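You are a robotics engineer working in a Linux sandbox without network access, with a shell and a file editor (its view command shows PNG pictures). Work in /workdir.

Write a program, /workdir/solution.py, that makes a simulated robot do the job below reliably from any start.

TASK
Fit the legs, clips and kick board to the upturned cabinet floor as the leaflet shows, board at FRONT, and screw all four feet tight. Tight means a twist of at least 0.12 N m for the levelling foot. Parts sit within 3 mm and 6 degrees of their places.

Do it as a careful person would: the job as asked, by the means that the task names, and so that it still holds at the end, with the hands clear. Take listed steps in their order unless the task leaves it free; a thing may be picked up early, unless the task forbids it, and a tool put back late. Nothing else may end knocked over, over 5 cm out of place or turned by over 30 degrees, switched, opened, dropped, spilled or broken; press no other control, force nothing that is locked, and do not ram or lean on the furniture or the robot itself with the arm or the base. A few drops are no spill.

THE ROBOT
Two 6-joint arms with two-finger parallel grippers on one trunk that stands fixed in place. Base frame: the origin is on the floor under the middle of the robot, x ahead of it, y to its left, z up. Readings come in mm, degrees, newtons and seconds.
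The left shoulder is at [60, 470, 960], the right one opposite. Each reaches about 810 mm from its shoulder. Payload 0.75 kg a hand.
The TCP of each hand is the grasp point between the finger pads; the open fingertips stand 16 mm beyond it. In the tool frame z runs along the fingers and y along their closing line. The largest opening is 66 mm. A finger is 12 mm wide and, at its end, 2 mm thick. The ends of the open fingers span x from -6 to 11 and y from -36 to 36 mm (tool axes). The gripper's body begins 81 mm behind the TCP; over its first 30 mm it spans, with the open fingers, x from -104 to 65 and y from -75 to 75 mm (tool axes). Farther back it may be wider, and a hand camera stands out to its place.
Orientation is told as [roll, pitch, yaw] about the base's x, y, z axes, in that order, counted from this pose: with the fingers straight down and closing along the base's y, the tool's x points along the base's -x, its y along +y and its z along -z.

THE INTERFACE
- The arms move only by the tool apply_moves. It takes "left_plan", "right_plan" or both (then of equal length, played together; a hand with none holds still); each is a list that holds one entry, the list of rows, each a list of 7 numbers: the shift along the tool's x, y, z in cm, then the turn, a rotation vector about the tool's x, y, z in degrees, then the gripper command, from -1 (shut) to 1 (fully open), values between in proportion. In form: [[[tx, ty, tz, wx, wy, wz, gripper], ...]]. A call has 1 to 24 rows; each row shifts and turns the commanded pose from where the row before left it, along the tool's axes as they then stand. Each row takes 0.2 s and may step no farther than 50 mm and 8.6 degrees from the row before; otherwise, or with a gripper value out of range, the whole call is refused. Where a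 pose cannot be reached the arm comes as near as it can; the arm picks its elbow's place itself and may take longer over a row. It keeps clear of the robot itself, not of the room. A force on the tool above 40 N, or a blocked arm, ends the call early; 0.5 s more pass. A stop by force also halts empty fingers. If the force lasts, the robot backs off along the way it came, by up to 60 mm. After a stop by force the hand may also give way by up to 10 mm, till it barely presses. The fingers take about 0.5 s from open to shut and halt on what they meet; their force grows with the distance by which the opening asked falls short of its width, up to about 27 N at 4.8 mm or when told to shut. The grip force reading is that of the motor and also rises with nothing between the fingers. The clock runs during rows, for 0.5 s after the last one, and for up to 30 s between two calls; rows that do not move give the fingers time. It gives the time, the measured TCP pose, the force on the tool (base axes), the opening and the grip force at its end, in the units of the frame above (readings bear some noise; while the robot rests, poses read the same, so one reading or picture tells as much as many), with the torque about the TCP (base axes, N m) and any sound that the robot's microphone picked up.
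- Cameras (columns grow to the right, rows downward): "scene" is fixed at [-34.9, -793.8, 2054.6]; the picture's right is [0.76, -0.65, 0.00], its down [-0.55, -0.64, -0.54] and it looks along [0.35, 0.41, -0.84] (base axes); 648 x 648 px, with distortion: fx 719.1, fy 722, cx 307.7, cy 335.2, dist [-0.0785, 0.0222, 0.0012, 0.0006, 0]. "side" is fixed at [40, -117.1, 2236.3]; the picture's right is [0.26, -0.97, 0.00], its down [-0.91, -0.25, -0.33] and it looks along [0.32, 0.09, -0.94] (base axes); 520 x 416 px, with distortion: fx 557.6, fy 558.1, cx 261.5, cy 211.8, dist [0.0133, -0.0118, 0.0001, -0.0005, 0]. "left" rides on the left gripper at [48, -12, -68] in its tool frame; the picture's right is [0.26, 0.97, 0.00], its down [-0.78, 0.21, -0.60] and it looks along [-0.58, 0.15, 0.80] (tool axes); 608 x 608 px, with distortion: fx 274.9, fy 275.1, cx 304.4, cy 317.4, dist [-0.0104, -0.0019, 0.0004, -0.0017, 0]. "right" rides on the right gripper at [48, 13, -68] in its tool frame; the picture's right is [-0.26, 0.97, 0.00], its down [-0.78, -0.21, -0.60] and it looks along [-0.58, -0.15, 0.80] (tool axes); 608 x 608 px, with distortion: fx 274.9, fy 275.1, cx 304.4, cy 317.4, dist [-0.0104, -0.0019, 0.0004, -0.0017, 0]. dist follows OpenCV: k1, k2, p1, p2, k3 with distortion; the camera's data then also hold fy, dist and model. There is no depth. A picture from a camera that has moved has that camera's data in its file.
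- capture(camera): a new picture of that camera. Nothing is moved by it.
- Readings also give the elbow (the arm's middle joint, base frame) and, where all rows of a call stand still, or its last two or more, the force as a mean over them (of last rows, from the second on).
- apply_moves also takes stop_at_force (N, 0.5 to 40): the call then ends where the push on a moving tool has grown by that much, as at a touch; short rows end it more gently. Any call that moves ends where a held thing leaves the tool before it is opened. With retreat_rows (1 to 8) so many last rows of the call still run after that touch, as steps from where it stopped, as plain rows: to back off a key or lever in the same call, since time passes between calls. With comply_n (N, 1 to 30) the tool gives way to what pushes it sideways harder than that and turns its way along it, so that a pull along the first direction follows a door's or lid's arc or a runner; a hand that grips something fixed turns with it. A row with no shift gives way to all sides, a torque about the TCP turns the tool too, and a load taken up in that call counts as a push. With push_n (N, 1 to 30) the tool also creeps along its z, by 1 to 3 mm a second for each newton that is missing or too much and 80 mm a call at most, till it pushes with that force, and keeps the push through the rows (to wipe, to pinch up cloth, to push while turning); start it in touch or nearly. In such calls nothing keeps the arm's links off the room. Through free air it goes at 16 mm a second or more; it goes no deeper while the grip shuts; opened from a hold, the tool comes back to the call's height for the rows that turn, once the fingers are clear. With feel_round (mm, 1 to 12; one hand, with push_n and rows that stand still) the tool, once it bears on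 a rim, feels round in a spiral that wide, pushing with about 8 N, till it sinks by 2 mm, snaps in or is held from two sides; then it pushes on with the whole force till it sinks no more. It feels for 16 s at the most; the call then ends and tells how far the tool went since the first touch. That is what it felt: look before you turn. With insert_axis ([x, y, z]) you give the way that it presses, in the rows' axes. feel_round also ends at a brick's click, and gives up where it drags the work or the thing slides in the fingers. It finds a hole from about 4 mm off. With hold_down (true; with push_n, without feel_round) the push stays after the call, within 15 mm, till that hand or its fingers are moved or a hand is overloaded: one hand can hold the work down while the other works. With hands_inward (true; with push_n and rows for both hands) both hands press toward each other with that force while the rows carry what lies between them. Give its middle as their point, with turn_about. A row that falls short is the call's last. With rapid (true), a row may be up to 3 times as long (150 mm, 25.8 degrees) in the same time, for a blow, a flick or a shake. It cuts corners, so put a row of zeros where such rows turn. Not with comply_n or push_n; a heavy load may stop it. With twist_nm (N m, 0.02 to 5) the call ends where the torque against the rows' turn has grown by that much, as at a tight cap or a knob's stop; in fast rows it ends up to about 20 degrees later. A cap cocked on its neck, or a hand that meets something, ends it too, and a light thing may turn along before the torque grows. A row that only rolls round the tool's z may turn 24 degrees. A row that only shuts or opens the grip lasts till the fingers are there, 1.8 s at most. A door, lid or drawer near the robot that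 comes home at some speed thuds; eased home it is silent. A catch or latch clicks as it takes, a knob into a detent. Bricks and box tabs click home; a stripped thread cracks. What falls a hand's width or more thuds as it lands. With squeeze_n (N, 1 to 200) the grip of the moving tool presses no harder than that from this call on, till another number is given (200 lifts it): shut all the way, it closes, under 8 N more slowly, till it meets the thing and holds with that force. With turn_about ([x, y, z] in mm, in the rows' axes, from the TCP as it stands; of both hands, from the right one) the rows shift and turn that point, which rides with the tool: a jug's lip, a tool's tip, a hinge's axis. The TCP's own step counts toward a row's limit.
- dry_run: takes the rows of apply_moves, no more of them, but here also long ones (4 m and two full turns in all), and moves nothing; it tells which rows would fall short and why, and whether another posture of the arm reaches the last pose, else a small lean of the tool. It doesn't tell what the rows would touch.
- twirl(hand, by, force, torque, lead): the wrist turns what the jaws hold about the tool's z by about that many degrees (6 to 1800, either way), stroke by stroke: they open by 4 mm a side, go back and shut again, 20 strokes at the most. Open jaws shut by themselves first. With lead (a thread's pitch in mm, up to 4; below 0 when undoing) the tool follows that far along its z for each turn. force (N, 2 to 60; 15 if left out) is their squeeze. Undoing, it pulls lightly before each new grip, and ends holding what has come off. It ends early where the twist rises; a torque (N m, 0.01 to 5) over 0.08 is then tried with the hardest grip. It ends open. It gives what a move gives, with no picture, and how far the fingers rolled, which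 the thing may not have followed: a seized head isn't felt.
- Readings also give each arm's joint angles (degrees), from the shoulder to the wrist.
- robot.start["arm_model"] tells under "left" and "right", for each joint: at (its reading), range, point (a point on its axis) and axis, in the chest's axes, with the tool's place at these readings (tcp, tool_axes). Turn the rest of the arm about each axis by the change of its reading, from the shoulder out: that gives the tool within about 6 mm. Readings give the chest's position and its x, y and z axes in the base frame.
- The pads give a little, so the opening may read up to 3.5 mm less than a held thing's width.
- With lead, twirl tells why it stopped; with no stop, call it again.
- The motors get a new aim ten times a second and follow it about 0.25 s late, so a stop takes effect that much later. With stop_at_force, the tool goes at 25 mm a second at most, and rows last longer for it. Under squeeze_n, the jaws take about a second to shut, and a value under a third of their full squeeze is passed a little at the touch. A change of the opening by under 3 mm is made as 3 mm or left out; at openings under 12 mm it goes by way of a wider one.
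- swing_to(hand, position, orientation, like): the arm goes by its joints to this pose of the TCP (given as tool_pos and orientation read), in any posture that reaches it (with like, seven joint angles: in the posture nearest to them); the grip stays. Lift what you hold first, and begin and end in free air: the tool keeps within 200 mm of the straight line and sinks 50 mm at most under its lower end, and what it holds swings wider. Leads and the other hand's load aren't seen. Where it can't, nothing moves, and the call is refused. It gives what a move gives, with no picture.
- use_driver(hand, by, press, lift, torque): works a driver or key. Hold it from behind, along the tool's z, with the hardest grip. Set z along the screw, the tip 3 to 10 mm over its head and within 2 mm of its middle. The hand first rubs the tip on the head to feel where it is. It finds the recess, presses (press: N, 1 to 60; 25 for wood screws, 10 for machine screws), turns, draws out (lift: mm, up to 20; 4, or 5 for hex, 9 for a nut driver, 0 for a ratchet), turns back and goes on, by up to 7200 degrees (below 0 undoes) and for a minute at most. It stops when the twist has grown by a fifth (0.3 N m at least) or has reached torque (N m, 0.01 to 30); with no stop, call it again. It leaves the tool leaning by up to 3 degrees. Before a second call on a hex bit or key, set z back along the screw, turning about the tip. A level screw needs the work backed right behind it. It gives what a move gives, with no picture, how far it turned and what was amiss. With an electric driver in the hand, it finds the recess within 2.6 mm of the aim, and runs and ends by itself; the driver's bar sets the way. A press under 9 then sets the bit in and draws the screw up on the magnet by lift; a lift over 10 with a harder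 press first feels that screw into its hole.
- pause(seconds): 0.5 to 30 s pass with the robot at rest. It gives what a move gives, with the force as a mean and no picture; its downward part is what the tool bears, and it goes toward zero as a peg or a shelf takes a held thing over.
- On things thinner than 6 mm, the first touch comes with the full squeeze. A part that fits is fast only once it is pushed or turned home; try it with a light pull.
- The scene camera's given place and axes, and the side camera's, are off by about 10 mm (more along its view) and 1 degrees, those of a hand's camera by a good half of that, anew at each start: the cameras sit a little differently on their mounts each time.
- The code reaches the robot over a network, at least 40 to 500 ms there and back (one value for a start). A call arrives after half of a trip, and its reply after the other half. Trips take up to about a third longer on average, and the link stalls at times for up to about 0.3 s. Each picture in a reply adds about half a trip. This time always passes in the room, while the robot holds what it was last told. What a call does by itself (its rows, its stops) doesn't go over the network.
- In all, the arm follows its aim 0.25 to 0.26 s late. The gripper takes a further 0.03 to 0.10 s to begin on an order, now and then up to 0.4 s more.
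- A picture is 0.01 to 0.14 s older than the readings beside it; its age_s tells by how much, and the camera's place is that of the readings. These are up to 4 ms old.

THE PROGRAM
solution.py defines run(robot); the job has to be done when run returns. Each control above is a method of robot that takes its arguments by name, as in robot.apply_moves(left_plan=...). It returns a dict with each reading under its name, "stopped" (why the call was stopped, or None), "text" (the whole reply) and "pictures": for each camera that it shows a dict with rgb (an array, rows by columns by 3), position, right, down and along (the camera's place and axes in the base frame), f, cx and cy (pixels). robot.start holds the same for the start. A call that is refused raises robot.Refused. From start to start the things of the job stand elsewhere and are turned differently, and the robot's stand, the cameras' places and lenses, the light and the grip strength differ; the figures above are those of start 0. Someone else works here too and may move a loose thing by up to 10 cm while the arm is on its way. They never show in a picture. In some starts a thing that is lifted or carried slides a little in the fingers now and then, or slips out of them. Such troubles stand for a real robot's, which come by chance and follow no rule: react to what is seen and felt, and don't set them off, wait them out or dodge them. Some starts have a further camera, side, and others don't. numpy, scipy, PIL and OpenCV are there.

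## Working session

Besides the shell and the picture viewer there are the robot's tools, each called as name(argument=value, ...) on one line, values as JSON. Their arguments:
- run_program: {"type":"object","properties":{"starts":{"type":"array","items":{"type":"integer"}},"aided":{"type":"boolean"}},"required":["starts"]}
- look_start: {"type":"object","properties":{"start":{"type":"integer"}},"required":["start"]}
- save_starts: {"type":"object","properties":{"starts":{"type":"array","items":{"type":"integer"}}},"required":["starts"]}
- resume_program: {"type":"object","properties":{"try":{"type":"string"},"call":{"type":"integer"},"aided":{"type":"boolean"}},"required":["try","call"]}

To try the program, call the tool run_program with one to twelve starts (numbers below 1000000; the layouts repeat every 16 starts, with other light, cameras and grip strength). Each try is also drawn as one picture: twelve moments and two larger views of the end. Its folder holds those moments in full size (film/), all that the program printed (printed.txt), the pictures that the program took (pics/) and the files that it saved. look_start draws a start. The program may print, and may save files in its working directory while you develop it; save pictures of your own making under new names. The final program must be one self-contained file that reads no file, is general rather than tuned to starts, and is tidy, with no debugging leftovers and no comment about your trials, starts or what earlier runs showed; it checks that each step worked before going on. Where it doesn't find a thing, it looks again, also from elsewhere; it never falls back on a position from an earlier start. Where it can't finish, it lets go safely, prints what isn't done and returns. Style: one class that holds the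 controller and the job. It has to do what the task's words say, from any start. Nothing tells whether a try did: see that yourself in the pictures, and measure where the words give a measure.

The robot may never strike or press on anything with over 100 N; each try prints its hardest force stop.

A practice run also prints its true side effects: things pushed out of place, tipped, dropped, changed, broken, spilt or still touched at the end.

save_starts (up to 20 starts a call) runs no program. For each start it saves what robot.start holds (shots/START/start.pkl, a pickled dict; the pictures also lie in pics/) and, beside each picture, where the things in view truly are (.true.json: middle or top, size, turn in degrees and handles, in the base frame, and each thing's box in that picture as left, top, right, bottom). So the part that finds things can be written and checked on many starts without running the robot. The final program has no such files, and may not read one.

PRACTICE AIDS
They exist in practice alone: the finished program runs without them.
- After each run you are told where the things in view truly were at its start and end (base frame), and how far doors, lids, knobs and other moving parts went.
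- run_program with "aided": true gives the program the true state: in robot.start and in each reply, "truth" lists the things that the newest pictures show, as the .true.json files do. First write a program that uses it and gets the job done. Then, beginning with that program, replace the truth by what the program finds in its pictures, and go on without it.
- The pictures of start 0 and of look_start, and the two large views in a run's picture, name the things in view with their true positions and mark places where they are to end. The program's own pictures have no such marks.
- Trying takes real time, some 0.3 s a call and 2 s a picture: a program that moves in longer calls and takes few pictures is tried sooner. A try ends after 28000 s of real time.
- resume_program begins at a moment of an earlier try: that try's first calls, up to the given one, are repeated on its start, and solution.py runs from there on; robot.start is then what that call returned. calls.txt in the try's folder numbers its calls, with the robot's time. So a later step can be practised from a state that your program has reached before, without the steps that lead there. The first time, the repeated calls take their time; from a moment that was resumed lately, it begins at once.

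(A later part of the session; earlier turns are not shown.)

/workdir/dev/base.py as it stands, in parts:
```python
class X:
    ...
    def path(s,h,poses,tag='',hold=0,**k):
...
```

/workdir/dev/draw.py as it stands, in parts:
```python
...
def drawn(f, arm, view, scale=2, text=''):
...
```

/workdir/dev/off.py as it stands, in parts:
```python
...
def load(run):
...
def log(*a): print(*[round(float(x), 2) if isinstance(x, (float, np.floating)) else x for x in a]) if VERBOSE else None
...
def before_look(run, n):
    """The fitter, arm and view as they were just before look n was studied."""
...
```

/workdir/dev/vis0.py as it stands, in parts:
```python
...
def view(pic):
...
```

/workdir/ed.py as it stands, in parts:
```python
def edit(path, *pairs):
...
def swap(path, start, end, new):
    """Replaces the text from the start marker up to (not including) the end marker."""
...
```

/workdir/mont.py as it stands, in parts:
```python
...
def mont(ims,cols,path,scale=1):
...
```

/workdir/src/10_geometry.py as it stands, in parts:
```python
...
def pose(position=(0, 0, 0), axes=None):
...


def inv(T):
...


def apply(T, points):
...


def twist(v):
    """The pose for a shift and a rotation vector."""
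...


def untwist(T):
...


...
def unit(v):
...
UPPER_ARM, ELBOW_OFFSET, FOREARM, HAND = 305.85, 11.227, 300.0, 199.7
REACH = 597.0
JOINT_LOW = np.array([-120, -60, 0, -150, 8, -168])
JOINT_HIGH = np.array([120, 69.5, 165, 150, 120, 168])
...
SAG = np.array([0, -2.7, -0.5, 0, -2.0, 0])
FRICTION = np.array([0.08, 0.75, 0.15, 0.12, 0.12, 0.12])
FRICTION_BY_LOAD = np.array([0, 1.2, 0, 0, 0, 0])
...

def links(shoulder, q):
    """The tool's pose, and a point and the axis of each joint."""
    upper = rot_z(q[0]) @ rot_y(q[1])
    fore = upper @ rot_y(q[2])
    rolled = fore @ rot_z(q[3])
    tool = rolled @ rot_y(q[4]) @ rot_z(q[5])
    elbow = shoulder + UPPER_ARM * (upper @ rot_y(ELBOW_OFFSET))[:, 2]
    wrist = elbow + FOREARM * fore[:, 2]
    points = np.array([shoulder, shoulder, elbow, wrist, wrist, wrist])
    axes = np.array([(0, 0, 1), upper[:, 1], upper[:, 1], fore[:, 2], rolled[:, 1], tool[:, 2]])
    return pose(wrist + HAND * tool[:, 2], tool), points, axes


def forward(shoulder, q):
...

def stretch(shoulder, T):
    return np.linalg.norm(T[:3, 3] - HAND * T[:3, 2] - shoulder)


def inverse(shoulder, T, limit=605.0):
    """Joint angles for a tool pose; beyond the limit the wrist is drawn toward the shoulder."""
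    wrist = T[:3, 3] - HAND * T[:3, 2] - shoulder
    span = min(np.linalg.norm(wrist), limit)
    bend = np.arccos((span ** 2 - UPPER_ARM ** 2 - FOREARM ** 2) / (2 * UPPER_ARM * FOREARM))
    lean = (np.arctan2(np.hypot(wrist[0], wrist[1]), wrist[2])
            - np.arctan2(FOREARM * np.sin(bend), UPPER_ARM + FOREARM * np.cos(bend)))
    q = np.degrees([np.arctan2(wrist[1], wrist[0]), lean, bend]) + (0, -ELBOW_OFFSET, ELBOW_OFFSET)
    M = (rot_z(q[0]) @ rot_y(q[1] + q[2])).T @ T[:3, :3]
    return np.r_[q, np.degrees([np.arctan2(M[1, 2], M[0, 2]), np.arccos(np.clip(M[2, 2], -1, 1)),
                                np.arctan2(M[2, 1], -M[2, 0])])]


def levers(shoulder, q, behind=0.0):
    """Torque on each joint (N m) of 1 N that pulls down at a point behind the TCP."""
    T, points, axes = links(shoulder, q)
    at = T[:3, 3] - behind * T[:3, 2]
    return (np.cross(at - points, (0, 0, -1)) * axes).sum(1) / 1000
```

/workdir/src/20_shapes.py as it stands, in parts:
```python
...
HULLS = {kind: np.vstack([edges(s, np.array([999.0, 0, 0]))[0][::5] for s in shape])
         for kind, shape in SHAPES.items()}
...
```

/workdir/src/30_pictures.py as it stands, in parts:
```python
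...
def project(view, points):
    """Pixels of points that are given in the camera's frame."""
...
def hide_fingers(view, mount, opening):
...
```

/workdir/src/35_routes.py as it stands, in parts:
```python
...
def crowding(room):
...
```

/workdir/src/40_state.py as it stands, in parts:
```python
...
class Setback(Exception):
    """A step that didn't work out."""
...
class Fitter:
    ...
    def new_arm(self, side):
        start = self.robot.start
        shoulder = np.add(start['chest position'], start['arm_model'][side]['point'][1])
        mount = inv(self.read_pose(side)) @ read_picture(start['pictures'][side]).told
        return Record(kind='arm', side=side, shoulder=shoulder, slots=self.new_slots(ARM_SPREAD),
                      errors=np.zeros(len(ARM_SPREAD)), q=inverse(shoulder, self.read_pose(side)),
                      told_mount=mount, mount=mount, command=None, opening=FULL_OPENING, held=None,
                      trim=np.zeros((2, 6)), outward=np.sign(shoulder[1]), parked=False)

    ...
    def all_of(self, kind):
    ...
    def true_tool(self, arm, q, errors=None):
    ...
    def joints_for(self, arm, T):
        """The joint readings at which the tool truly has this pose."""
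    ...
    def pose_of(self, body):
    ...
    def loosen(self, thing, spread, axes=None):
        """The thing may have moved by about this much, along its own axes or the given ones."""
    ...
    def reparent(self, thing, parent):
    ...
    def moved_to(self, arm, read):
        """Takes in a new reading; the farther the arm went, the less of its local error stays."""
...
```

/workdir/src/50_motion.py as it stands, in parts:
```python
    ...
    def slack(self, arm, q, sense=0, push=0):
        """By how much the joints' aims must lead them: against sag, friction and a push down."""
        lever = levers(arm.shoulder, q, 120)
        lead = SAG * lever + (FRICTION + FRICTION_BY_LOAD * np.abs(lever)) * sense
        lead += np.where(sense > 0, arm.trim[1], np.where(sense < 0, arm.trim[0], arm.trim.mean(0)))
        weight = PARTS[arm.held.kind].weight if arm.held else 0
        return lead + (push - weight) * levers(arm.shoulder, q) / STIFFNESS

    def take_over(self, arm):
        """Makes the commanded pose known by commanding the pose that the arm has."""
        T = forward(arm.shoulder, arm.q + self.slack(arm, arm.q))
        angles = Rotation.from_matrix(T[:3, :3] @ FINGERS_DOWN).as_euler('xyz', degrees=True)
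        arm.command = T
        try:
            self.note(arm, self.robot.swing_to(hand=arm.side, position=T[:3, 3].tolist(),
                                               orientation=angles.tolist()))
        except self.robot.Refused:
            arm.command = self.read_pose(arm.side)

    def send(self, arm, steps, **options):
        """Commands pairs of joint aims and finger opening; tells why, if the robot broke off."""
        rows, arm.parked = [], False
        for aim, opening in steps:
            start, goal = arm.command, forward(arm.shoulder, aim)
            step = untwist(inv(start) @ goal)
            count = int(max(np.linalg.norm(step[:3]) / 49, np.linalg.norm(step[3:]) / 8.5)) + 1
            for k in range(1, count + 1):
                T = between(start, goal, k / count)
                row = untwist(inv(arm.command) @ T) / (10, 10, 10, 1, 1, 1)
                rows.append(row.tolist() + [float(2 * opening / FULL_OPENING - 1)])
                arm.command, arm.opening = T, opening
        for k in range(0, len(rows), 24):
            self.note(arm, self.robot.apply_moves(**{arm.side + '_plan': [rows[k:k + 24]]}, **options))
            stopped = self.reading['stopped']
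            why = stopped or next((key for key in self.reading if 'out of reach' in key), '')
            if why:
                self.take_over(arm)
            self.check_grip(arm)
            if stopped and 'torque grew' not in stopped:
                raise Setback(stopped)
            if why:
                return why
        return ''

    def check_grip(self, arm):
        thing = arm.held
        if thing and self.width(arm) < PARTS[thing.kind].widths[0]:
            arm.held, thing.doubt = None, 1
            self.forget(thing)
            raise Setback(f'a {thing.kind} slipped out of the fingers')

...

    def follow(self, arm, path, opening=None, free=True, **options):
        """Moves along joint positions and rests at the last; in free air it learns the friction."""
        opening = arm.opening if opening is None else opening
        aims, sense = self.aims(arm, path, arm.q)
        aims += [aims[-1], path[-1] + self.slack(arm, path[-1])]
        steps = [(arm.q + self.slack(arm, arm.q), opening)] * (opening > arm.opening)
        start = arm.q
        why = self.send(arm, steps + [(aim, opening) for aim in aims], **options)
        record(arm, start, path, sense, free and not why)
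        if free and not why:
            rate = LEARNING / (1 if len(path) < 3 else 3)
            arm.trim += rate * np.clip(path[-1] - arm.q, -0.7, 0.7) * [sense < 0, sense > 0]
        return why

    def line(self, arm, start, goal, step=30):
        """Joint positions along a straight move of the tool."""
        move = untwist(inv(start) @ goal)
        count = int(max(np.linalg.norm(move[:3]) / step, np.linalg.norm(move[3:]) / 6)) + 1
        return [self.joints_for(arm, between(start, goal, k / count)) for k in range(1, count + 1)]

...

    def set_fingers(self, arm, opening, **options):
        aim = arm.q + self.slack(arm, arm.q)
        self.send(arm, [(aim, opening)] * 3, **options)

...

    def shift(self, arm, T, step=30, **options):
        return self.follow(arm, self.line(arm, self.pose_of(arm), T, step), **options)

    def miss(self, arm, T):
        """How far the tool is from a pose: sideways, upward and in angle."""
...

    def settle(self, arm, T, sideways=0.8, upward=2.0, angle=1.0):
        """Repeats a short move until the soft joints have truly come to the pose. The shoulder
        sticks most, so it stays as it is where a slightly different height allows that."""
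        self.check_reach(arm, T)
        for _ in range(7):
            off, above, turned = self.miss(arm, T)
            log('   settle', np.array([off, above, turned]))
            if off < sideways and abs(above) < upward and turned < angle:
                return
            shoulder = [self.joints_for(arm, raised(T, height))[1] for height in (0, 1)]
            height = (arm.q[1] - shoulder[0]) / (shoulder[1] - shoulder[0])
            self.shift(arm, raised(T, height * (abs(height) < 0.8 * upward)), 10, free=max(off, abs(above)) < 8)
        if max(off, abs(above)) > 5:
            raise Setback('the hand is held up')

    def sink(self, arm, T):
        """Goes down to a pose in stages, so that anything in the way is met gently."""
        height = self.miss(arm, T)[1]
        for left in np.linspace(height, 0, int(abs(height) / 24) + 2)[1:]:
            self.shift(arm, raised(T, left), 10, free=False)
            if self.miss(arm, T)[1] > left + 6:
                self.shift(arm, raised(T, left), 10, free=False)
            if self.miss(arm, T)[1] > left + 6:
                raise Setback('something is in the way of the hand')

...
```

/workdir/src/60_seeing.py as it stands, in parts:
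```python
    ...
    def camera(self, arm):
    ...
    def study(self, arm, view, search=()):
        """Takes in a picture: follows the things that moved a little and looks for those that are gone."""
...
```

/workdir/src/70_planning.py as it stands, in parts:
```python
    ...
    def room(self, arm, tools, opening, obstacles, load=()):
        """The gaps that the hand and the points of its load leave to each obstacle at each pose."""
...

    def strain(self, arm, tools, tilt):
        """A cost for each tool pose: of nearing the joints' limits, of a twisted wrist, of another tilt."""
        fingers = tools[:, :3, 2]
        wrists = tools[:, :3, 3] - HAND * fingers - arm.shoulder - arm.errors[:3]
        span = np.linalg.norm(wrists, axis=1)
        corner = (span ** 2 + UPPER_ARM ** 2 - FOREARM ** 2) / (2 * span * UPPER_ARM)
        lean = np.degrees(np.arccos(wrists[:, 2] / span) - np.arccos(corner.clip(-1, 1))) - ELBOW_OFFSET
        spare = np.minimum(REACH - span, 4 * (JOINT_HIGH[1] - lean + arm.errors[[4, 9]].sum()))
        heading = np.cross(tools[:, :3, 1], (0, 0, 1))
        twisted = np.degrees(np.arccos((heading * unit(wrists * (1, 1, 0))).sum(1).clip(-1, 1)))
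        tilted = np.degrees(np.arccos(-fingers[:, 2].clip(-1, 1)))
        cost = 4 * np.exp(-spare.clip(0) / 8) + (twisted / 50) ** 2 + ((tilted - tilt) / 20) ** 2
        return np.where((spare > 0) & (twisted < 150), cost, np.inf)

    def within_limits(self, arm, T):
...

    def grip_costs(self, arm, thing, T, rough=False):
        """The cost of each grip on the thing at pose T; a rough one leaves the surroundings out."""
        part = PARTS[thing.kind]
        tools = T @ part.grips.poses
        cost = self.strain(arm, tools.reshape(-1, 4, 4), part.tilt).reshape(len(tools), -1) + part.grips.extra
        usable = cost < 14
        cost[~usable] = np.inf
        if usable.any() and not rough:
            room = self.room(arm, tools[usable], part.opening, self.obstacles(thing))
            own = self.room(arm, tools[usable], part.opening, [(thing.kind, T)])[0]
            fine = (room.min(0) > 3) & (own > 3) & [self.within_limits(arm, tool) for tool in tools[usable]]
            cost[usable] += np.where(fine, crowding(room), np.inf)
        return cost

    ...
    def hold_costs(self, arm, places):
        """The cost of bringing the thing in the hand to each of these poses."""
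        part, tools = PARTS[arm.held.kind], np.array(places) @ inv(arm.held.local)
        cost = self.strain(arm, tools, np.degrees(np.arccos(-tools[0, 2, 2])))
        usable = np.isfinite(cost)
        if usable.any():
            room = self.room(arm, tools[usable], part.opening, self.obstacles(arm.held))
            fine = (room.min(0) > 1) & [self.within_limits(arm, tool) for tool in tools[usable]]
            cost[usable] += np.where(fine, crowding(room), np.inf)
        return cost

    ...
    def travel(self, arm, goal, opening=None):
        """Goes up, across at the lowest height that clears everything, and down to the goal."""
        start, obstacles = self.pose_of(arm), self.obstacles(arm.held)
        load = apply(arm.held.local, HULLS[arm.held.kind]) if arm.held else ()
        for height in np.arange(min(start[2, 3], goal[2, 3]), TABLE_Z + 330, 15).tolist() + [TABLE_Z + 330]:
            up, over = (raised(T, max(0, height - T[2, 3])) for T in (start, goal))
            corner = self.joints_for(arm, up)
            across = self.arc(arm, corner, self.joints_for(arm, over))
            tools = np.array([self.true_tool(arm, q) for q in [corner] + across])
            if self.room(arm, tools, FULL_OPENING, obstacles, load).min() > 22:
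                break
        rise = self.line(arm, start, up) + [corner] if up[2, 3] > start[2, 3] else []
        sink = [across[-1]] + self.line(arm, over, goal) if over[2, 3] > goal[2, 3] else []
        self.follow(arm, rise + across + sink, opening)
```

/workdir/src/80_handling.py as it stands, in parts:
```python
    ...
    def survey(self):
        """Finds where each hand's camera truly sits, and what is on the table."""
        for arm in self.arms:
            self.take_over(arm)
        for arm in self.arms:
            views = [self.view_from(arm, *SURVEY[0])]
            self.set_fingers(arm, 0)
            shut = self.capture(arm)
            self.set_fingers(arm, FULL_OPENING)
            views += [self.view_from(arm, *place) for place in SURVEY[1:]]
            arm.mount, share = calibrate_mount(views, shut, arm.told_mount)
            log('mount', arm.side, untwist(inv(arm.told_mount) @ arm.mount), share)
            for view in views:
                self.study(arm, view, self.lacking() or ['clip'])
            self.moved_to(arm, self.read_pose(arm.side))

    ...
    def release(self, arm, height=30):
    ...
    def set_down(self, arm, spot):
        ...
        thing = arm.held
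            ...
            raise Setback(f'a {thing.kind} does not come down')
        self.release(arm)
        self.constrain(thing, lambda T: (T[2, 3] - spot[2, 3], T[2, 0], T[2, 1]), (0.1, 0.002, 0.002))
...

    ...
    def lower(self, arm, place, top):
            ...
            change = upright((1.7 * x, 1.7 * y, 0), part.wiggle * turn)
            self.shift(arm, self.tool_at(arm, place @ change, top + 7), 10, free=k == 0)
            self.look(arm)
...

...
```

```bash
cd /workdir; cat ed.py; ls dev runs; cat dev/fr4.py 2>/dev/null | head -60; cat dev/t7.py; cat par.sh; cat dev/off.py
```

```text
def edit(path, *pairs):
    path = '/workdir/src/' + [f for f in __import__('os').listdir('/workdir/src') if f.startswith(path)][0]
    s = open(path).read()
    for a, b in zip(pairs[::2], pairs[1::2]):
        assert s.count(a) == 1, (path, s.count(a), a)
        s = s.replace(a, b)
    open(path, 'w').write(s)
def swap(path, start, end, new):
    """Replaces the text from the start marker up to (not including) the end marker."""
    path = '/workdir/src/' + [f for f in __import__('os').listdir('/workdir/src') if f.startswith(path)][0]
    s = open(path).read(); assert s.count(start) == 1, (s.count(start), start)
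    i = s.index(start); j = s.index(end, i + 1) if end else len(s)
    open(path, 'w').write(s[:i] + new + s[j:])
dev:
base.py
col.py
draw.py
e1.py
e2.py
e3.py
err1.py
fing.py
fr.py
fr2.py
geo1.py
geo2.py
geo3.py
geo4.py
kin.py
off.py
rec.py
res.py
t1.py
t10.py
t11.py
t12.py
t13.py
t14.py
t15.py
t16.py
t17.py
t18.py
t2.py
t3.py
t4.py
t5.py
t6.py
t7.py
t8.py
t9.py
vis0.py
wrap.py
x1.py
x2.py
x3.py
x4.py
x5.py
x6.py

runs:
002_start0
003_start0
004_start0
005_start0
006_start0
006_start10
006_start12
006_start4
007_start1
007_start11
007_start13
007_start14
007_start15
007_start2
007_start3
007_start5
007_start6
007_start7
007_start8
007_start9
008_start0
009_start0
010_start0
011_start0
012_start0
013_start0
014_start0
015_start0
015_start1
015_start2
015_start3
exec(open('/workdir/dev/off.py').read())
def log(*a): pass
L=load('runs/007_start1')
def desc(f,p,th):
    T=f.pose_of(th)@p.grip; S=None if p.spot is None else inv(f.pose_of(f.panel))@p.spot
    return f"{p.arm.side[0]}{'H' if p.grip[2,3]>65 and th.kind=='leg' else ''}{np.degrees(np.arccos(-T[2,2])):.0f}/{p.cost:.0f}"+('' if S is None else '>(%.0f,%.0f%s,%.0f)'%(*S[:2,3],'T' if S[2,3]<5 else '',yaw_of(S)))
def setup(n):
    f=Fitter(Fake(L))
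    for k,T,_ in start_truth(n): f.new_thing(k,T,np.ones(6))
    ys=[t.local[1,3] for t in f.things]; x0=380 if n==14 else 330
    f.bare[:]=(GRID[...,0]>x0)&(GRID[...,0]<760)&(GRID[...,1]>min(ys)-30)&(GRID[...,1]<max(ys)+50)
    return f
if __name__=='__main__':
  for n in map(int,sys.argv[1:]):
    f=setup(n); t0=time.time(); P=f.pose_of(f.panel); out=[]
    for step in f.steps:
        s=''; goal=P@step.place
        try:
            for _ in range(4):
                th,p=f.choose(step.kind,goal); s+=desc(f,p,th)+' '
                if p.spot is None: break
                th.local=p.spot
        except Setback: s+='NONE'; th=[t for t in f.all_of(step.kind) if not t.fitted][0]
        th.local=step.place; th.parent=f.panel; th.fitted=True
        if step.kind=='foot':
            p=f.plan_strokes(th); s+='S:NONE' if p.cost==np.inf else f'S:{p.arm.side[0]}{np.degrees(np.arccos(-p.grip[2,2])):.0f}x{p.span}/{p.cost:.0f}'; th.local=raised(step.place,-9.5)
        out.append(step.kind[0]+':'+s)
    print(n,P[:2,3],f'{time.time()-t0:.0f}s','|'.join(out),flush=True)
#!/bin/bash
export OMP_NUM_THREADS=1 OPENBLAS_NUM_THREADS=1
s=$1; shift; a=(); b=(); i=0; for x in "$@"; do if (( i++ % 2 )); then b+=($x); else a+=($x); fi; done
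python3 $s "${a[@]}" > /tmp/a.txt 2>&1 & python3 $s "${b[@]}" > /tmp/b.txt 2>&1; wait; cat /tmp/a.txt /tmp/b.txt
"""Offline helpers: load the program and a recorded run."""
import glob, pickle, sys, time, os
import numpy as np, cv2
sys.path.insert(0, '/workdir')
from mont import mont, gam, plot
for f in sorted(glob.glob('/workdir/src/*.py')): pass
exec(compile(''.join(open(f).read() for f in sorted(glob.glob('/workdir/src/*.py'))), 'src', 'exec'))
exec(open('/workdir/dev/draw.py').read())
np.set_printoptions(precision=2, suppress=True, linewidth=200)

def load(run):
    L = pickle.load(open(run + '/log.pkl', 'rb'))
    files = {c: sorted(glob.glob(run + f'/pics/*_{c}.png'), key=lambda f: int(os.path.basename(f).split('_')[0])) for c in ('left', 'right')}
    for n, e in enumerate(L):
        for c, p in e.get('reply', {}).get('pictures', {}).items():
            if c in ('left', 'right'):
                p['file'] = files[c].pop(0); p['rgb'] = cv2.imread(p['file'])[..., ::-1].copy()
    return L

class Fake:
    class Refused(Exception): pass
    def __init__(s, L): s.L = L; s.start = L[0]['reply']; s.n = 0
    def __getattr__(s, name):
        def call(**k):
            s.n += 1; e = s.L[s.n]; assert e['name'] == name, (s.n, name, e['name'])
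            if 'refused' in e: raise s.Refused(e['refused'])
            return e['reply']
        return call

def views_of(f, L):
    out = {a.side: [] for a in f.arms}
    for n, e in enumerate(L):
        if e['name'] == 'capture':
            arm = f.arms[e['args']['camera'] == 'right']; f.robot.n = n - 1
            v = f.capture(arm); v.n = n; out[arm.side].append(v)
        elif 'reply' in e: f.reading = e['reply']
    return out

def start_truth(n):
    import json
    T = {}
    for p in glob.glob(f'/workdir/shots/{n % 16}/pics/*.true.json'):
        for t in json.load(open(p))['things']: T[(t['name'], tuple(t['centre']))] = t
    tt = true_things(T.values()); tt.sort(key=lambda t: ['panel', 'board', 'rest', 'leg', 'foot', 'clip'].index(t[0]))
    return tt

import gzip
def log(*a): print(*[round(float(x), 2) if isinstance(x, (float, np.floating)) else x for x in a]) if VERBOSE else None
VERBOSE = False
def looks(run): return sorted(int(os.path.basename(p)[:4]) for p in glob.glob(run + '/st/*.pkl.gz'))
_cache = {}
def before_look(run, n):
    """The fitter, arm and view as they were just before look n was studied."""
    if run not in _cache:
        L = pickle.load(open(run + '/log.pkl', 'rb')); first = 0
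        m = [l for l in open(run + '/debug.txt') if 'resumed' in l]
        if m: first = int(m[0][1:m[0].index(']')])
        files = {c: sorted(glob.glob(run + f'/pics/*_{c}.png'), key=lambda f: int(os.path.basename(f).split('_')[0])) for c in ('left', 'right')}
        pics = {}
        for k in range(len(L) - 1, 0, -1):
            for c, p in L[k].get('reply', {}).get('pictures', {}).items():
                if c in files: p['file'] = files[c].pop(); pics[k + first] = (p, L[k]['reply'].get('truth'))
        _cache[run] = pics
    p, truth = _cache[run][n]; p = dict(p, rgb=cv2.imread(p['file'])[..., ::-1].copy())
    d, side, read, opening, search = pickle.load(gzip.open(f'{run}/st/{n:04d}.pkl.gz'))
    f = Fitter.__new__(Fitter); f.__dict__.update(d); view = read_picture(p); view.read, view.opening, view.n, view.truth, view.search = read, opening, n, truth, search
    return f, f.arms[side == 'right'], view
```

```bash
cd /workdir; cat > dev/fr3.py <<'E'
exec(open('/workdir/dev/off.py').read())
sh={'left':np.array([60,470,960.]),'right':np.array([60,-470,960.])}
for run in sys.argv[1:]:
    M=pickle.load(open(run+'/moves.pkl','rb'))
    for side in sh:
        rows=[m for m in M if m['side']==side and m['free'] and m['held']!='board']
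        out=[]
        for j in range(6):
            X=[];Y=[]
            for m in rows:
                s=m['sense'][j]
                if s==0 or abs(m['q'][j]-m['start'][j])<0.25: continue
                lev=levers(sh[side],m['path'][-1],120)[j]
                lead=SAG[j]*lev+(FRICTION[j]+FRICTION_BY_LOAD[j]*abs(lev))*s+m['trim'][int(s>0)][j]+m['path'][-1][j]-m['q'][j]
                X.append([lev,s,abs(lev)*s]); Y.append(lead)
            X=np.array(X);Y=np.array(Y)
            cols={0:[1],1:[0,1,2],2:[0,1],3:[1],4:[0,1],5:[1]}[j]
            w=np.ones(len(Y))
            for _ in range(10):
                c=np.linalg.lstsq(X[:,cols]*w[:,None],Y*w,rcond=None)[0]; r=Y-X[:,cols]@c; w=1/np.sqrt(1+(r/0.15)**2)
            out.append(f'j{j} {c} {np.median(abs(r)):.2f}/{np.percentile(abs(r),95):.2f}')
        print(run[-10:],side[0],len(rows),' '.join(out))
E
python3 dev/fr3.py runs/015_start*
```

```text
015_start0 l 123 j0 [0.07] 0.06/0.41 j1 [-2.78  0.1   2.03] 0.14/0.48 j2 [-0.77  0.48] 0.25/0.81 j3 [0.19] 0.16/0.61 j4 [-6.49  0.23] 0.18/0.53 j5 [0.27] 0.19/0.59
015_start0 r 159 j0 [0.01] 0.14/0.54 j1 [-3.22  0.66  1.25] 0.21/0.57 j2 [-0.34  0.29] 0.27/0.92 j3 [0.47] 0.21/0.70 j4 [-5.68  0.22] 0.23/0.73 j5 [0.31] 0.28/0.94
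015_start1 l 27 j0 [0.17] 0.12/0.48 j1 [-3.46  0.02  2.83] 0.11/0.42 j2 [-0.68  0.34] 0.14/0.54 j3 [0.16] 0.26/2.72 j4 [-0.63  0.1 ] 0.16/0.33 j5 [-0.01] 0.30/2.61
015_start1 r 25 j0 [0.04] 0.09/0.18 j1 [-2.89  0.36  2.17] 0.11/0.38 j2 [-0.53  0.41] 0.19/0.57 j3 [0.24] 0.35/2.40 j4 [-2.03  0.31] 0.16/0.55 j5 [0.24] 0.40/2.46
015_start2 l 88 j0 [0.24] 0.10/0.28 j1 [-3.02  0.26  2.21] 0.12/0.36 j2 [-1.22  0.46] 0.15/0.47 j3 [0.14] 0.12/0.57 j4 [-1.83  0.18] 0.14/0.37 j5 [0.18] 0.10/0.54
015_start2 r 87 j0 [0.11] 0.08/0.20 j1 [-2.55  0.25  2.18] 0.11/0.38 j2 [-1.49  0.65] 0.20/0.64 j3 [0.16] 0.17/1.37 j4 [0.46 0.27] 0.12/0.36 j5 [0.21] 0.14/1.19
015_start3 l 168 j0 [0.18] 0.09/0.33 j1 [-2.81  0.4   1.64] 0.19/0.61 j2 [-0.64  0.54] 0.30/1.12 j3 [0.32] 0.20/0.76 j4 [-6.71  0.2 ] 0.16/0.76 j5 [0.42] 0.31/0.91
015_start3 r 262 j0 [0.18] 0.16/0.51 j1 [-3.83  0.63  2.13] 0.46/1.26 j2 [1.65 1.31] 1.34/2.91 j3 [2.02] 0.47/2.11 j4 [-11.57   0.44] 0.45/1.11 j5 [2.26] 0.70/2.57
```

```bash
cd /workdir; cp -r src src_bak_015; cat > /tmp/e.py <<'E'
from ed import *
swap('10', 'JOINT_LOW = ', 'def links(', '''JOINT_LOW = np.array([-120, -60, 0, -125, 6, -168])
JOINT_HIGH = np.array([120, 69.5, 165, 125, 120, 168])

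# The joints are soft: degrees by which they sag and stick (in part for each metre of lever on
# which the hand's weight acts), and the N m that a degree of lead gives.
SAG = np.array([0, -2.9, -0.7, 0, -2.0, 0])
FRICTION = np.array([0.1, 0.35, 0.25, 0.14, 0.14, 0.14])
FRICTION_BY_LOAD = np.array([0, 1.85, 0, 0, 0, 0])
STIFFNESS = np.array([2.7, 2.7, 2.7, 1.0, 1.0, 1.0])


''')
swap('10', 'def stretch(', 'def levers(', '''def inverse(shoulder, T, limit=605.0):
    """Joint angles for tool poses; beyond the limit the wrist is drawn toward the shoulder."""
    x, y, z = (T[..., :3, 3] - HAND * T[..., :3, 2] - shoulder).T
    span = np.clip(np.sqrt(x * x + y * y + z * z), 50, limit)
    bend = np.arccos((span ** 2 - UPPER_ARM ** 2 - FOREARM ** 2) / (2 * UPPER_ARM * FOREARM))
    lean = (np.arctan2(np.hypot(x, y), z)
            - np.arctan2(FOREARM * np.sin(bend), UPPER_ARM + FOREARM * np.cos(bend)))
    base, offset = np.arctan2(y, x), np.radians(ELBOW_OFFSET)
    M = Rotation.from_euler('yz', np.transpose([-base, -lean - bend])[..., ::-1] * 0).as_matrix()
    M = Rotation.from_euler('zy', -np.transpose([base, lean + bend])).as_matrix() @ T[..., :3, :3]
    return np.degrees([base, lean - offset, bend + offset, np.arctan2(M[..., 1, 2], M[..., 0, 2]),
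                       np.arccos(M[..., 2, 2].clip(-1, 1)), np.arctan2(M[..., 2, 1], -M[..., 2, 0])]).T


'''.replace("    M = Rotation.from_euler('yz', np.transpose([-base, -lean - bend])[..., ::-1] * 0).as_matrix()\n", ''))
edit('40', "trim=np.zeros((2, 6))", "trim=np.zeros(6)")
edit('50', "        lead += np.where(sense > 0, arm.trim[1], np.where(sense < 0, arm.trim[0], arm.trim.mean(0)))\n", "",
 '''        T = forward(arm.shoulder, arm.q + self.slack(arm, arm.q))
        angles''', '''        T = self.command_for(arm, arm.q + self.slack(arm, arm.q))
        angles''',
 '''    def take_over(self, arm):''', '''    def command_for(self, arm, aim):
        T = forward(arm.shoulder, aim)
        return pose(T[:3, 3] + arm.trim[:3], twist(arm.trim)[:3, :3] @ T[:3, :3])

    def take_over(self, arm):''',
 '''        """Commands pairs of joint aims and finger opening; tells why, if the robot broke off."""''',
 '''        """Commands pairs of joint aims (None: as before) and finger opening; tells why, if the
        robot broke off."""''',
 "start, goal = arm.command, forward(arm.shoulder, aim)", "start, goal = arm.command, arm.command if aim is None else self.command_for(arm, aim)")
swap('50', '    def follow(', '    def line(', '''    def follow(self, arm, path, opening=None, **options):
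        """Moves along joint positions and rests at the last; the fingers open first."""
        opening = arm.opening if opening is None else opening
        aims = [None] * 2 * (opening > arm.opening) + self.aims(arm, path, arm.q)[0]
        aims += [None, path[-1] + self.slack(arm, path[-1])]
        return self.send(arm, [(aim, opening) for aim in aims], **options)

''')
swap('50', '    def set_fingers(', '    def shift(', '''    def relax(self, arm):
        """Takes the push off whatever the hand touches."""
        self.send(arm, [(arm.q + self.slack(arm, arm.q), arm.opening), (None, arm.opening)])

    def set_fingers(self, arm, opening, rows=3, **options):
        self.send(arm, [(None, opening)] * rows, **options)

    def check_reach(self, arm, T):
        if np.linalg.norm(self.true_tool(arm, self.joints_for(arm, T))[:3, 3] - T[:3, 3]) > 3:
            raise Setback('the hand cannot reach the place')

''')
swap('50', '    def settle(', '    def sink(', '''    def dip(self, arm, start, T):
        """Joint positions that come down to a pose in the same way each time."""
        outward = unit((T[:3, 3] - arm.shoulder) * (1, 1, 0))
        above = pose(2.5 * np.cross((0, 0, 1), outward) + (0, 0, 7)) @ T
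        there = self.line(arm, start, above, 10)
        return there + there[-1:] + self.line(arm, above, T, 4)

    def trim(self, arm, T):
        """Shifts the arm's commands by what the tool still lacks to a pose."""
        now = self.pose_of(arm)
        lack = np.r_[T[:3, 3] - now[:3, 3], untwist(T @ inv(now))[3:]]
        limit = np.array([6, 6, 6, 1.5, 1.5, 1.5])
        arm.trim = np.clip(arm.trim + 0.85 * np.clip(lack, -limit / 2, limit / 2), -limit, limit)

    def settle(self, arm, T, sideways=0.8, upward=2.0, angle=1.0):
        """Brings the soft joints truly to a pose: the same dip misses it alike each time."""
        self.check_reach(arm, T)
        for k in range(6):
            off, above, turned = self.miss(arm, T)
            log('   settle', np.array([off, above, turned]), arm.trim)
            if off < sideways and abs(above) < upward and turned < angle:
                return
            if k:
                self.trim(arm, T)
            self.follow(arm, self.dip(arm, self.pose_of(arm), T))
        if max(np.abs(self.miss(arm, T)[:2])) > 5:
            raise Setback('the hand is held up')

''')
import re
for name in ('50_motion', '80_handling'):
    p = f'/workdir/src/{name}.py'; s = open(p).read()
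    s = s.replace(', free=False', '').replace(', free=k == 0', ''); open(p, 'w').write(s)
swap('70', '    def strain(', '    def grip_costs(', '''    def strain(self, arm, tools, tilt):
        """A cost for each tool pose: of nearing the joints' limits, of a twisted wrist, of another tilt."""
        q, fingers = inverse(arm.shoulder + arm.errors[:3], tools), tools[:, :3, 2]
        wrists = tools[:, :3, 3] - HAND * fingers - arm.shoulder - arm.errors[:3]
        spare = np.min([REACH - np.linalg.norm(wrists, axis=1),
                        4 * (JOINT_HIGH[1] - q[:, 1] + arm.errors[[4, 9]].sum()),
                        1.5 * np.minimum(q - JOINT_LOW, JOINT_HIGH - q)[:, 2:].min(1)], 0)
        heading = np.cross(tools[:, :3, 1], (0, 0, 1))
        twisted = np.degrees(np.arccos((heading * unit(wrists * (1, 1, 0))).sum(1).clip(-1, 1)))
        tilted = np.degrees(np.arccos(-fingers[:, 2].clip(-1, 1)))
        cost = 4 * np.exp(-spare.clip(0) / 8) + (twisted / 50) ** 2 + ((tilted - tilt) / 20) ** 2
        return np.where((spare > 0) & (twisted < 150), cost, np.inf)

''')
edit('70', "fine = (room.min(0) > 3) & (own > 3) & [self.within_limits(arm, tool) for tool in tools[usable]]\n            cost[usable] += np.where(fine, crowding(room), np.inf)",
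 "cost[usable] += np.where((room.min(0) > 3) & (own > 3), crowding(room), np.inf)",
 "            fine = (room.min(0) > 1) & [self.within_limits(arm, tool) for tool in tools[usable]]\n            cost[usable] += np.where(fine, crowding(room), np.inf)",
 "            cost[usable] += np.where(room.min(0) > 1, crowding(room), np.inf)",
 "        self.follow(arm, rise + across + sink, opening)", "        arm.trim = np.zeros(6)\n        self.follow(arm, rise + across + sink, opening)")
edit('80', "        self.set_fingers(arm, 0)\n            self.loosen(self.panel", "        self.relax(arm)\n            self.loosen(self.panel",
 "        self.set_fingers(arm, 0)\n        self.release(arm)", "        self.release(arm)",
 "        thing = arm.held\n        self.reparent(thing, self.panel)\n        arm.held = None", "        thing = arm.held\n        self.relax(arm)\n        self.reparent(thing, self.panel)\n        arm.held = None")
E
python3 /tmp/e.py; python3 - <<'E'
exec(open('/workdir/dev/off.py').read())
sh=np.array([60,470,960.]); q=np.array([[10,20,100,30,50,-20],[-30,50,60,-20,40,100.]])
T=np.array([forward(sh,x) for x in q]); print(inverse(sh,T), inverse(sh,T[0]))
t=time.time(); [inverse(sh,T[0]) for _ in range(1000)]; print(time.time()-t)
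E
time ./par.sh dev/t7.py $(seq 0 15)
```

```text
[[ 10.  20. 100.  30.  50. -20.]
 [-30.  50.  60. -20.  40. 100.]] [ 10.  20. 100.  30.  50. -20.]
0.02991962432861328
0 [559. -24.] 18s l:l55/5 |l:r40/1 |l:r45/1 |l:r35/2 |c:l10/11>(-185,60T,0) r15/2 |c:l10/2 |b:l10/12>(-185,60T,-15) r15/1 |f:r20/11>(-165,-120T,0) l40/5 S:l50x70/11|f:r30/2 S:r40x80/8|f:r40/4 S:l20x140/7|f:r35/2 S:r5x140/7
2 [537.  -7.] 22s l:r40/6>(15,0,60) l40/0 |l:r40/1 |l:r45/1 |l:r40/2 |c:l40/10 |c:l15/3 |b:l10/8 |f:r20/9>(-165,-120T,0) l35/3 S:l45x70/9|f:r30/1 S:r40x90/7|f:r45/5 S:l5x140/7|f:r20/1 S:r5x140/6
4 [524.  -3.] 22s l:r40/7>(15,20,0) l35/1 |l:r40/1 |l:r40/1 |l:r40/2 |c:l15/11>(-105,20,0) r10/2 |c:l10/2 |b:l10/9 |f:r20/9>(-165,-60T,0) l30/2 S:l40x90/7|f:r30/1 S:r40x90/8|f:r40/4 S:l5x140/7|f:r55/14 S:r5x140/7
6 [534. -12.] 23s l:r40/7>(15,20,0) l35/1 |l:r40/1 |l:r40/2 |l:r40/2 |c:l15/10>(-105,0,0) r10/2 |c:l10/3 |b:l15/10 |f:r20/9>(-165,-40T,0) l30/2 S:l40x90/8|f:r30/2 S:r45x80/8|f:r35/3 S:l5x140/7|f:r20/1 S:r5x140/7
8 [559.   4.] 18s l:r40/7>(-5,0,60) l40/1 |l:r40/1 |l:r50/4 |l:r40/1 |c:l40/11 |c:l20/5 |b:l10/8 |f:r15/10>(-165,-160T,0) l40/4 S:l50x70/10|f:r35/2 S:r45x80/9|f:r45/9 S:l5x140/7|f:r50/8 S:r5x140/7
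10 [538.  47.] 16s l:l45/3 |l:r45/2 |l:r55/5 |l:r35/2 |c:l30/6 |c:l10/2 |b:l10/8 |f:r20/8>(-165,-80T,0) l25/2 S:l35x100/7|f:r40/3 S:r50x70/11|f:r20/8>(-165,-60T,0) l25/2 S:l5x140/7|f:r45/5 S:r20x120/7
12 [537. -12.] 23s l:r40/7>(15,0,60) l40/1 |l:r40/1 |l:r45/2 |l:r35/2 |c:l40/10 |c:l15/3 |b:l10/8 |f:r20/9>(-165,-140T,0) l40/3 S:l45x70/9|f:r25/1 S:r35x90/7|f:r45/5 S:l5x140/7|f:r35/3 S:r5x140/6
14 [591. -64.] 21s l:r40/16>(-5,20,60) lH55/10 |l:r40/2 |l:r40/1 |l:r35/1 |c:l15/11>(-185,20T,0) r10/2 |c:l20/3 |b:l10/15>(-165,120T,-15) r20/2 |f:r20/14>(-165,-60T,0) l50/8 S:l60x50/15|f:r40/3 S:r45x70/10|f:r35/3 S:l30x100/9|f:r40/3 S:r5x140/7
1 [577.  83.] 13s l:l35/1 |l:r55/7 |l:l50/4 |l:r40/1 |c:l30/5 |c:l10/2 |b:l10/7 |f:r20/8>(-165,-160T,0) l30/2 S:l40x90/8|f:r55/8 S:r60x40/18|f:r35/9>(-165,-20T,0) l20/1 S:l5x140/7|f:r40/4 S:r35x100/9
3 [567.  49.] 25s l:l40/1 |l:r45/4 |l:r40/7>(-45,-20,60) l35/1 |l:r35/1 |c:l35/8 |c:l10/2 |b:l10/8 |f:r20/8>(-165,-120T,0) l30/2 S:l40x80/8|f:r50/6 S:r55x50/13|f:r20/8>(-165,-60T,0) l25/2 S:l5x140/7|f:r30/1 S:r25x120/8
5 [540.  33.] 15s l:l45/2 |l:r40/2 |l:r55/4 |l:r35/1 |c:l40/10 |c:l10/3 |b:l10/9 |f:r20/8>(-165,-60T,0) l25/2 S:l35x100/7|f:r40/4 S:r50x70/10|f:r45/7 S:l5x140/6|f:r35/2 S:r10x140/7
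7 [560.  -7.] 19s l:r40/7>(-25,40,60) l35/1 |l:r40/1 |l:r45/1 |l:r35/1 |c:l10/10>(-185,20T,-30) r10/3 |c:l15/4 |b:l10/13>(-165,100T,-30) r20/2 |f:r20/9>(-165,-60T,0) l35/3 S:l45x80/8|f:r40/4 S:r50x60/11|f:r40/4 S:l5x140/7|f:r30/1 S:r5x140/7
9 [564. -10.] 18s l:l35/1 |l:r45/2 |l:r45/2 |l:r40/1 |c:l15/11>(-185,40T,0) r10/2 |c:l20/4 |b:l10/14>(-105,300T,-30) l20/5 |f:r20/9>(-165,-60T,0) l35/3 S:l45x80/9|f:r40/4 S:r50x60/11|f:r40/4 S:l10x140/7|f:r25/1 S:r15x90/7
11 [520.  -9.] 22s l:r40/7>(15,20,60) l35/1 |l:r40/1 |l:r40/1 |l:r40/2 |c:l10/10>(-105,0,0) r10/2 |c:l10/2 |b:l5/11 |f:r20/8>(-165,-60T,0) l30/2 S:l35x90/7|f:r30/1 S:r40x90/7|f:r35/3 S:l5x140/7|f:r35/3 S:r5x140/7
13 [514. -11.] 23s l:r40/6>(35,20,60) l40/1 |l:r35/2 |l:r45/1 |l:r40/2 |c:l40/10 |c:l10/2 |b:l5/10 |f:r25/9>(15,0,0) l30/2 S:l40x90/8|f:r25/1 S:r30x90/7|f:r40/4 S:l5x140/7|f:r40/4 S:r5x140/6
15 [494.  -3.] 26s l:l55/10 |l:r35/1 |l:r40/1 |l:r35/2 |c:l10/11>(-85,-0,-30) r10/3 |c:l10/3 |b:l15/9>(-65,20,-90) r15/2 |f:r20/9>(-5,-0,0) l25/2 S:l30x110/6|f:r25/1 S:r35x90/7|f:r30/2 S:l5x140/6|f:r40/4 S:r5x140/7
real	2m44.160s
user	5m19.491s
sys	0m2.475s
```

```bash
cd /workdir; cat dev/res.py dev/draw.py dev/col.py; cat fits.py; grep -n "look 55[0-9]\|look 56[0-9]" runs/015_start0/debug.txt; grep -n "look 34[0-9]" runs/015_start3/debug.txt
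```

```text
exec(open('/workdir/dev/off.py').read())
acc={}
step=int(os.environ.get('STEP',3))
for run in sys.argv[1:]:
  for n in looks(run)[::step]:
    f,arm,view=before_look(run,n)
    if not f.things: continue
    f.moved_to(arm,view.read); hide_fingers(view,arm.mount,view.opening); f.fit(arm,view)
    for t in f.things:
        if t.kind in('panel','rest','board') or not f.seen(t): continue
        T,o=f.outline(arm,view,t)
        if len(o.points)<20 or np.linalg.norm(T[:3,3])>170: continue
        r=edge_rows(view,T,o,3.5); J=r.slope@T[:3,:3]
        for p,j,m,w,ok in zip(o.points,J,r.miss,r.weight,r.fits):
            rad=np.hypot(*p[:2]); zs=[z for s in SHAPES[t.kind] if s.form=='cylinder' for z in(s.z0,s.z1)]
            arc=np.isclose(p[2],zs).any()
            if t.kind=='clip' and p[0]<-20.3: rad=np.hypot(p[0]+36,p[1]); u=np.r_[(p[:2]+(36,0))/rad,0]
            else: u=np.r_[p[:2]/rad,0]
            if not np.isclose(rad,[x for s in SHAPES[t.kind] if s.form=='cylinder' for x in (s.radius,s.bore)]).any(): continue
            acc.setdefault((t.kind,round(rad,2),round(p[2],1) if arc else -1),[]).append((j@u,j[2],m,w,ok))
for k,v in sorted(acc.items()):
    v=np.array(v)
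    if len(v)<40: continue
    A=v[:,:2] if k[2]>=0 else v[:,:1]; w=v[:,3]; x=np.linalg.solve(A.T@(A*w[:,None])+1e-6*np.eye(A.shape[1]),-A.T@(w*v[:,2]))
    print(k,len(v),'fits %.2f'%v[:,4].mean(),'weak %.2f'%(v[:,3]<0.15).mean(),'dr,dz',x)
NAMES = {'cabinet floor panel': 'panel', 'cabinet leg': 'leg', 'kick board clip': 'clip', 'oak kick board': 'board', 'levelling foot': 'foot', 'board rest': 'rest'}
MIDDLE = dict(panel=(0, 0, 19), leg=(0, 0, 43), clip=(-11.75, 0, 7), board=(7.75, 0, 46), foot=(0, 0, 18), rest=(0, 0, 13))
def true_things(truth):
    out = []
    for t in truth:
        k = NAMES.get(t['name'])
        if k: out.append((k, upright(t['centre'], t['yaw'] + 90) @ pose(-np.array(MIDDLE[k])), t.get('tilt', 0)))
    return out
def drawn(f, arm, view, scale=2, text=''):
    im = (255 * (view.image[..., ::-1] / 255.) ** 0.7).astype(np.uint8)
    im = cv2.resize(im, None, fx=scale, fy=scale, interpolation=cv2.INTER_CUBIC)
    scene = f.scene(arm)
    P = lambda p: tuple(np.round(((p + 0.5) * scale - 0.5) * 8).astype(int).tolist())
    for i in range(len(f.things)):
        o = contour(view, scene, i)
        if len(o.points) < 3: continue
        r = edge_rows(view, scene[i][1], o, 2); px = project(view, r.points)
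        for p, ok in zip(px, r.fits):
            cv2.circle(im, P(p), 6, (0, 255, 0) if ok else (0, 0, 255), -1, cv2.LINE_AA, 3)
    cv2.putText(im, text, (5, 22), 0, 0.7, (0, 255, 255), 2)
    return im
exec(open('/workdir/dev/off.py').read())
acc={}
for run in sys.argv[1:]:
  for n in looks(run)[::2]:
    f,arm,view=before_look(run,n)
    if not f.things: continue
    f.moved_to(arm,view.read); hide_fingers(view,arm.mount,view.opening); f.fit(arm,view)
    px=np.mgrid[4:604:6,4:604:6].reshape(2,-1).T.astype(float); px=px[in_sight(view,px)]
    scene=f.scene(arm)
    fs=[cast(scene,rays_of(view,px+d))[1] for d in((0,0),(3,0),(-3,0),(0,3),(0,-3))]
    ok=np.all([x==fs[0] for x in fs],0); c=sample(view.image,px)
    for k in np.unique(fs[0][ok]):
        m=ok&(fs[0]==k)
        if m.sum()>8: acc.setdefault(k,[]).append(np.median(c[m],0))
for k,v in sorted(acc.items()):
    v=np.array(v); l=np.log(v+10)
    print(MATERIALS[k//2],['side','top'][k%2],len(v),np.median(v,0).round(),'light',np.percentile(l.mean(1),[10,50,90]),'r-b',np.percentile(l[:,0]-l[:,2],[10,50,90]),'model',np.exp(FACES[k]).round())
import sys,glob,cv2
from mont import mont
d=sys.argv[1]; cols=int(sys.argv[2]); sc=float(sys.argv[3]); ims=[]
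for n in sys.argv[4:]:
    for p in sorted(glob.glob(f'{d}/st/fit_{int(n):04d}_*.jpg')): ims.append(cv2.imread(p))
mont(ims,cols,'v/a.png',sc)
687:[552]   look 552 right 0.6s bo1:1.00/47 re2:0.62/194 fo12:0.79/99 le13:0.01/0?
690:[556]   look 556 left 1.4s pa0:0.87/31 re2:0.71/84 fo6:0.65/66 fo11:0.81/67 fo12:0.45/94 le13:0.01/0?
696:[560]   look 560 left 1.1s pa0:0.92/225 bo1:0.99/146 re2:0.83/321 le7:0.81/31 le9:0.99/69 fo11:0.72/105 le12:0.01/0? fo13:0.86/92
699:[562]   look 562 left 1.3s pa0:0.81/31 re2:0.75/89 fo6:0.63/65 fo11:0.78/67 le12:0.01/0? fo13:0.65/110
702:[565]   look 565 left 0.3s bo1:1.00/29 re2:0.86/37 le12:0.01/0? fo13:0.74/108
409:[341]   look 341 right 0.3s bo1:1.00/21 fo11H:0.71/78
415:[346]   look 346 right 0.8s pa0:0.92/39 bo1:1.00/44 fo11:0.67/117
424:[349]   look 349 left 2.6s pa0:0.68/50 bo1:1.00/55 fo6:0.91/54 fo11:0.28/113? fo12:0.70/63
```

```bash
cd /workdir; cat > dev/zoom.py <<'E'
"""zoom.py RUN cols scale n:kind[:index] ... -> crops of raw picture and fit around a thing"""
exec(open('/workdir/dev/off.py').read())
run=sys.argv[1]; ims=[]
for a in sys.argv[4:]:
    if '/' in a: run=a; continue
    n,kind,*ix=a.split(':'); f,arm,view=before_look(run,int(n)); f.moved_to(arm,view.read); hide_fingers(view,arm.mount,view.opening)
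    th=f.things[int(ix[0])] if ix else min(f.all_of(kind),key=lambda t:np.linalg.norm(f.pose_of(t)[:3,3]-f.pose_of(arm)[:3,3]))
    f.study(arm,view); T=inv(f.camera(arm))@f.pose_of(th); c=project(view,apply(T,HULLS[th.kind].mean(0)))
    S=float(sys.argv[3]); h=int(os.environ.get('H',75)); x,y=(np.clip(c,h,608-h)-h).astype(int)
    full=drawn(f,arm,view,S); raw=cv2.resize((255*(view.image[...,::-1]/255.)**0.7).astype(np.uint8),None,fx=S,fy=S,interpolation=cv2.INTER_CUBIC)
    for im in ([raw,full] if os.environ.get('RAW','1')=='1' else [full]):
        im=im[int(y*S):int((y+2*h)*S),int(x*S):int((x+2*h)*S)].copy(); cv2.putText(im,f'{n} {th.share:.2f}/{th.points}',(5,20),0,0.6,(0,255,255),2); ims.append(im)
mont(ims,int(sys.argv[2]),'v/a.png',1)
E
python3 dev/zoom.py runs/015_start0 4 2.6 556:foot 562:foot 565:foot runs/015_start3 346:foot 349:foot 341:foot
```

```text
(no output)
```

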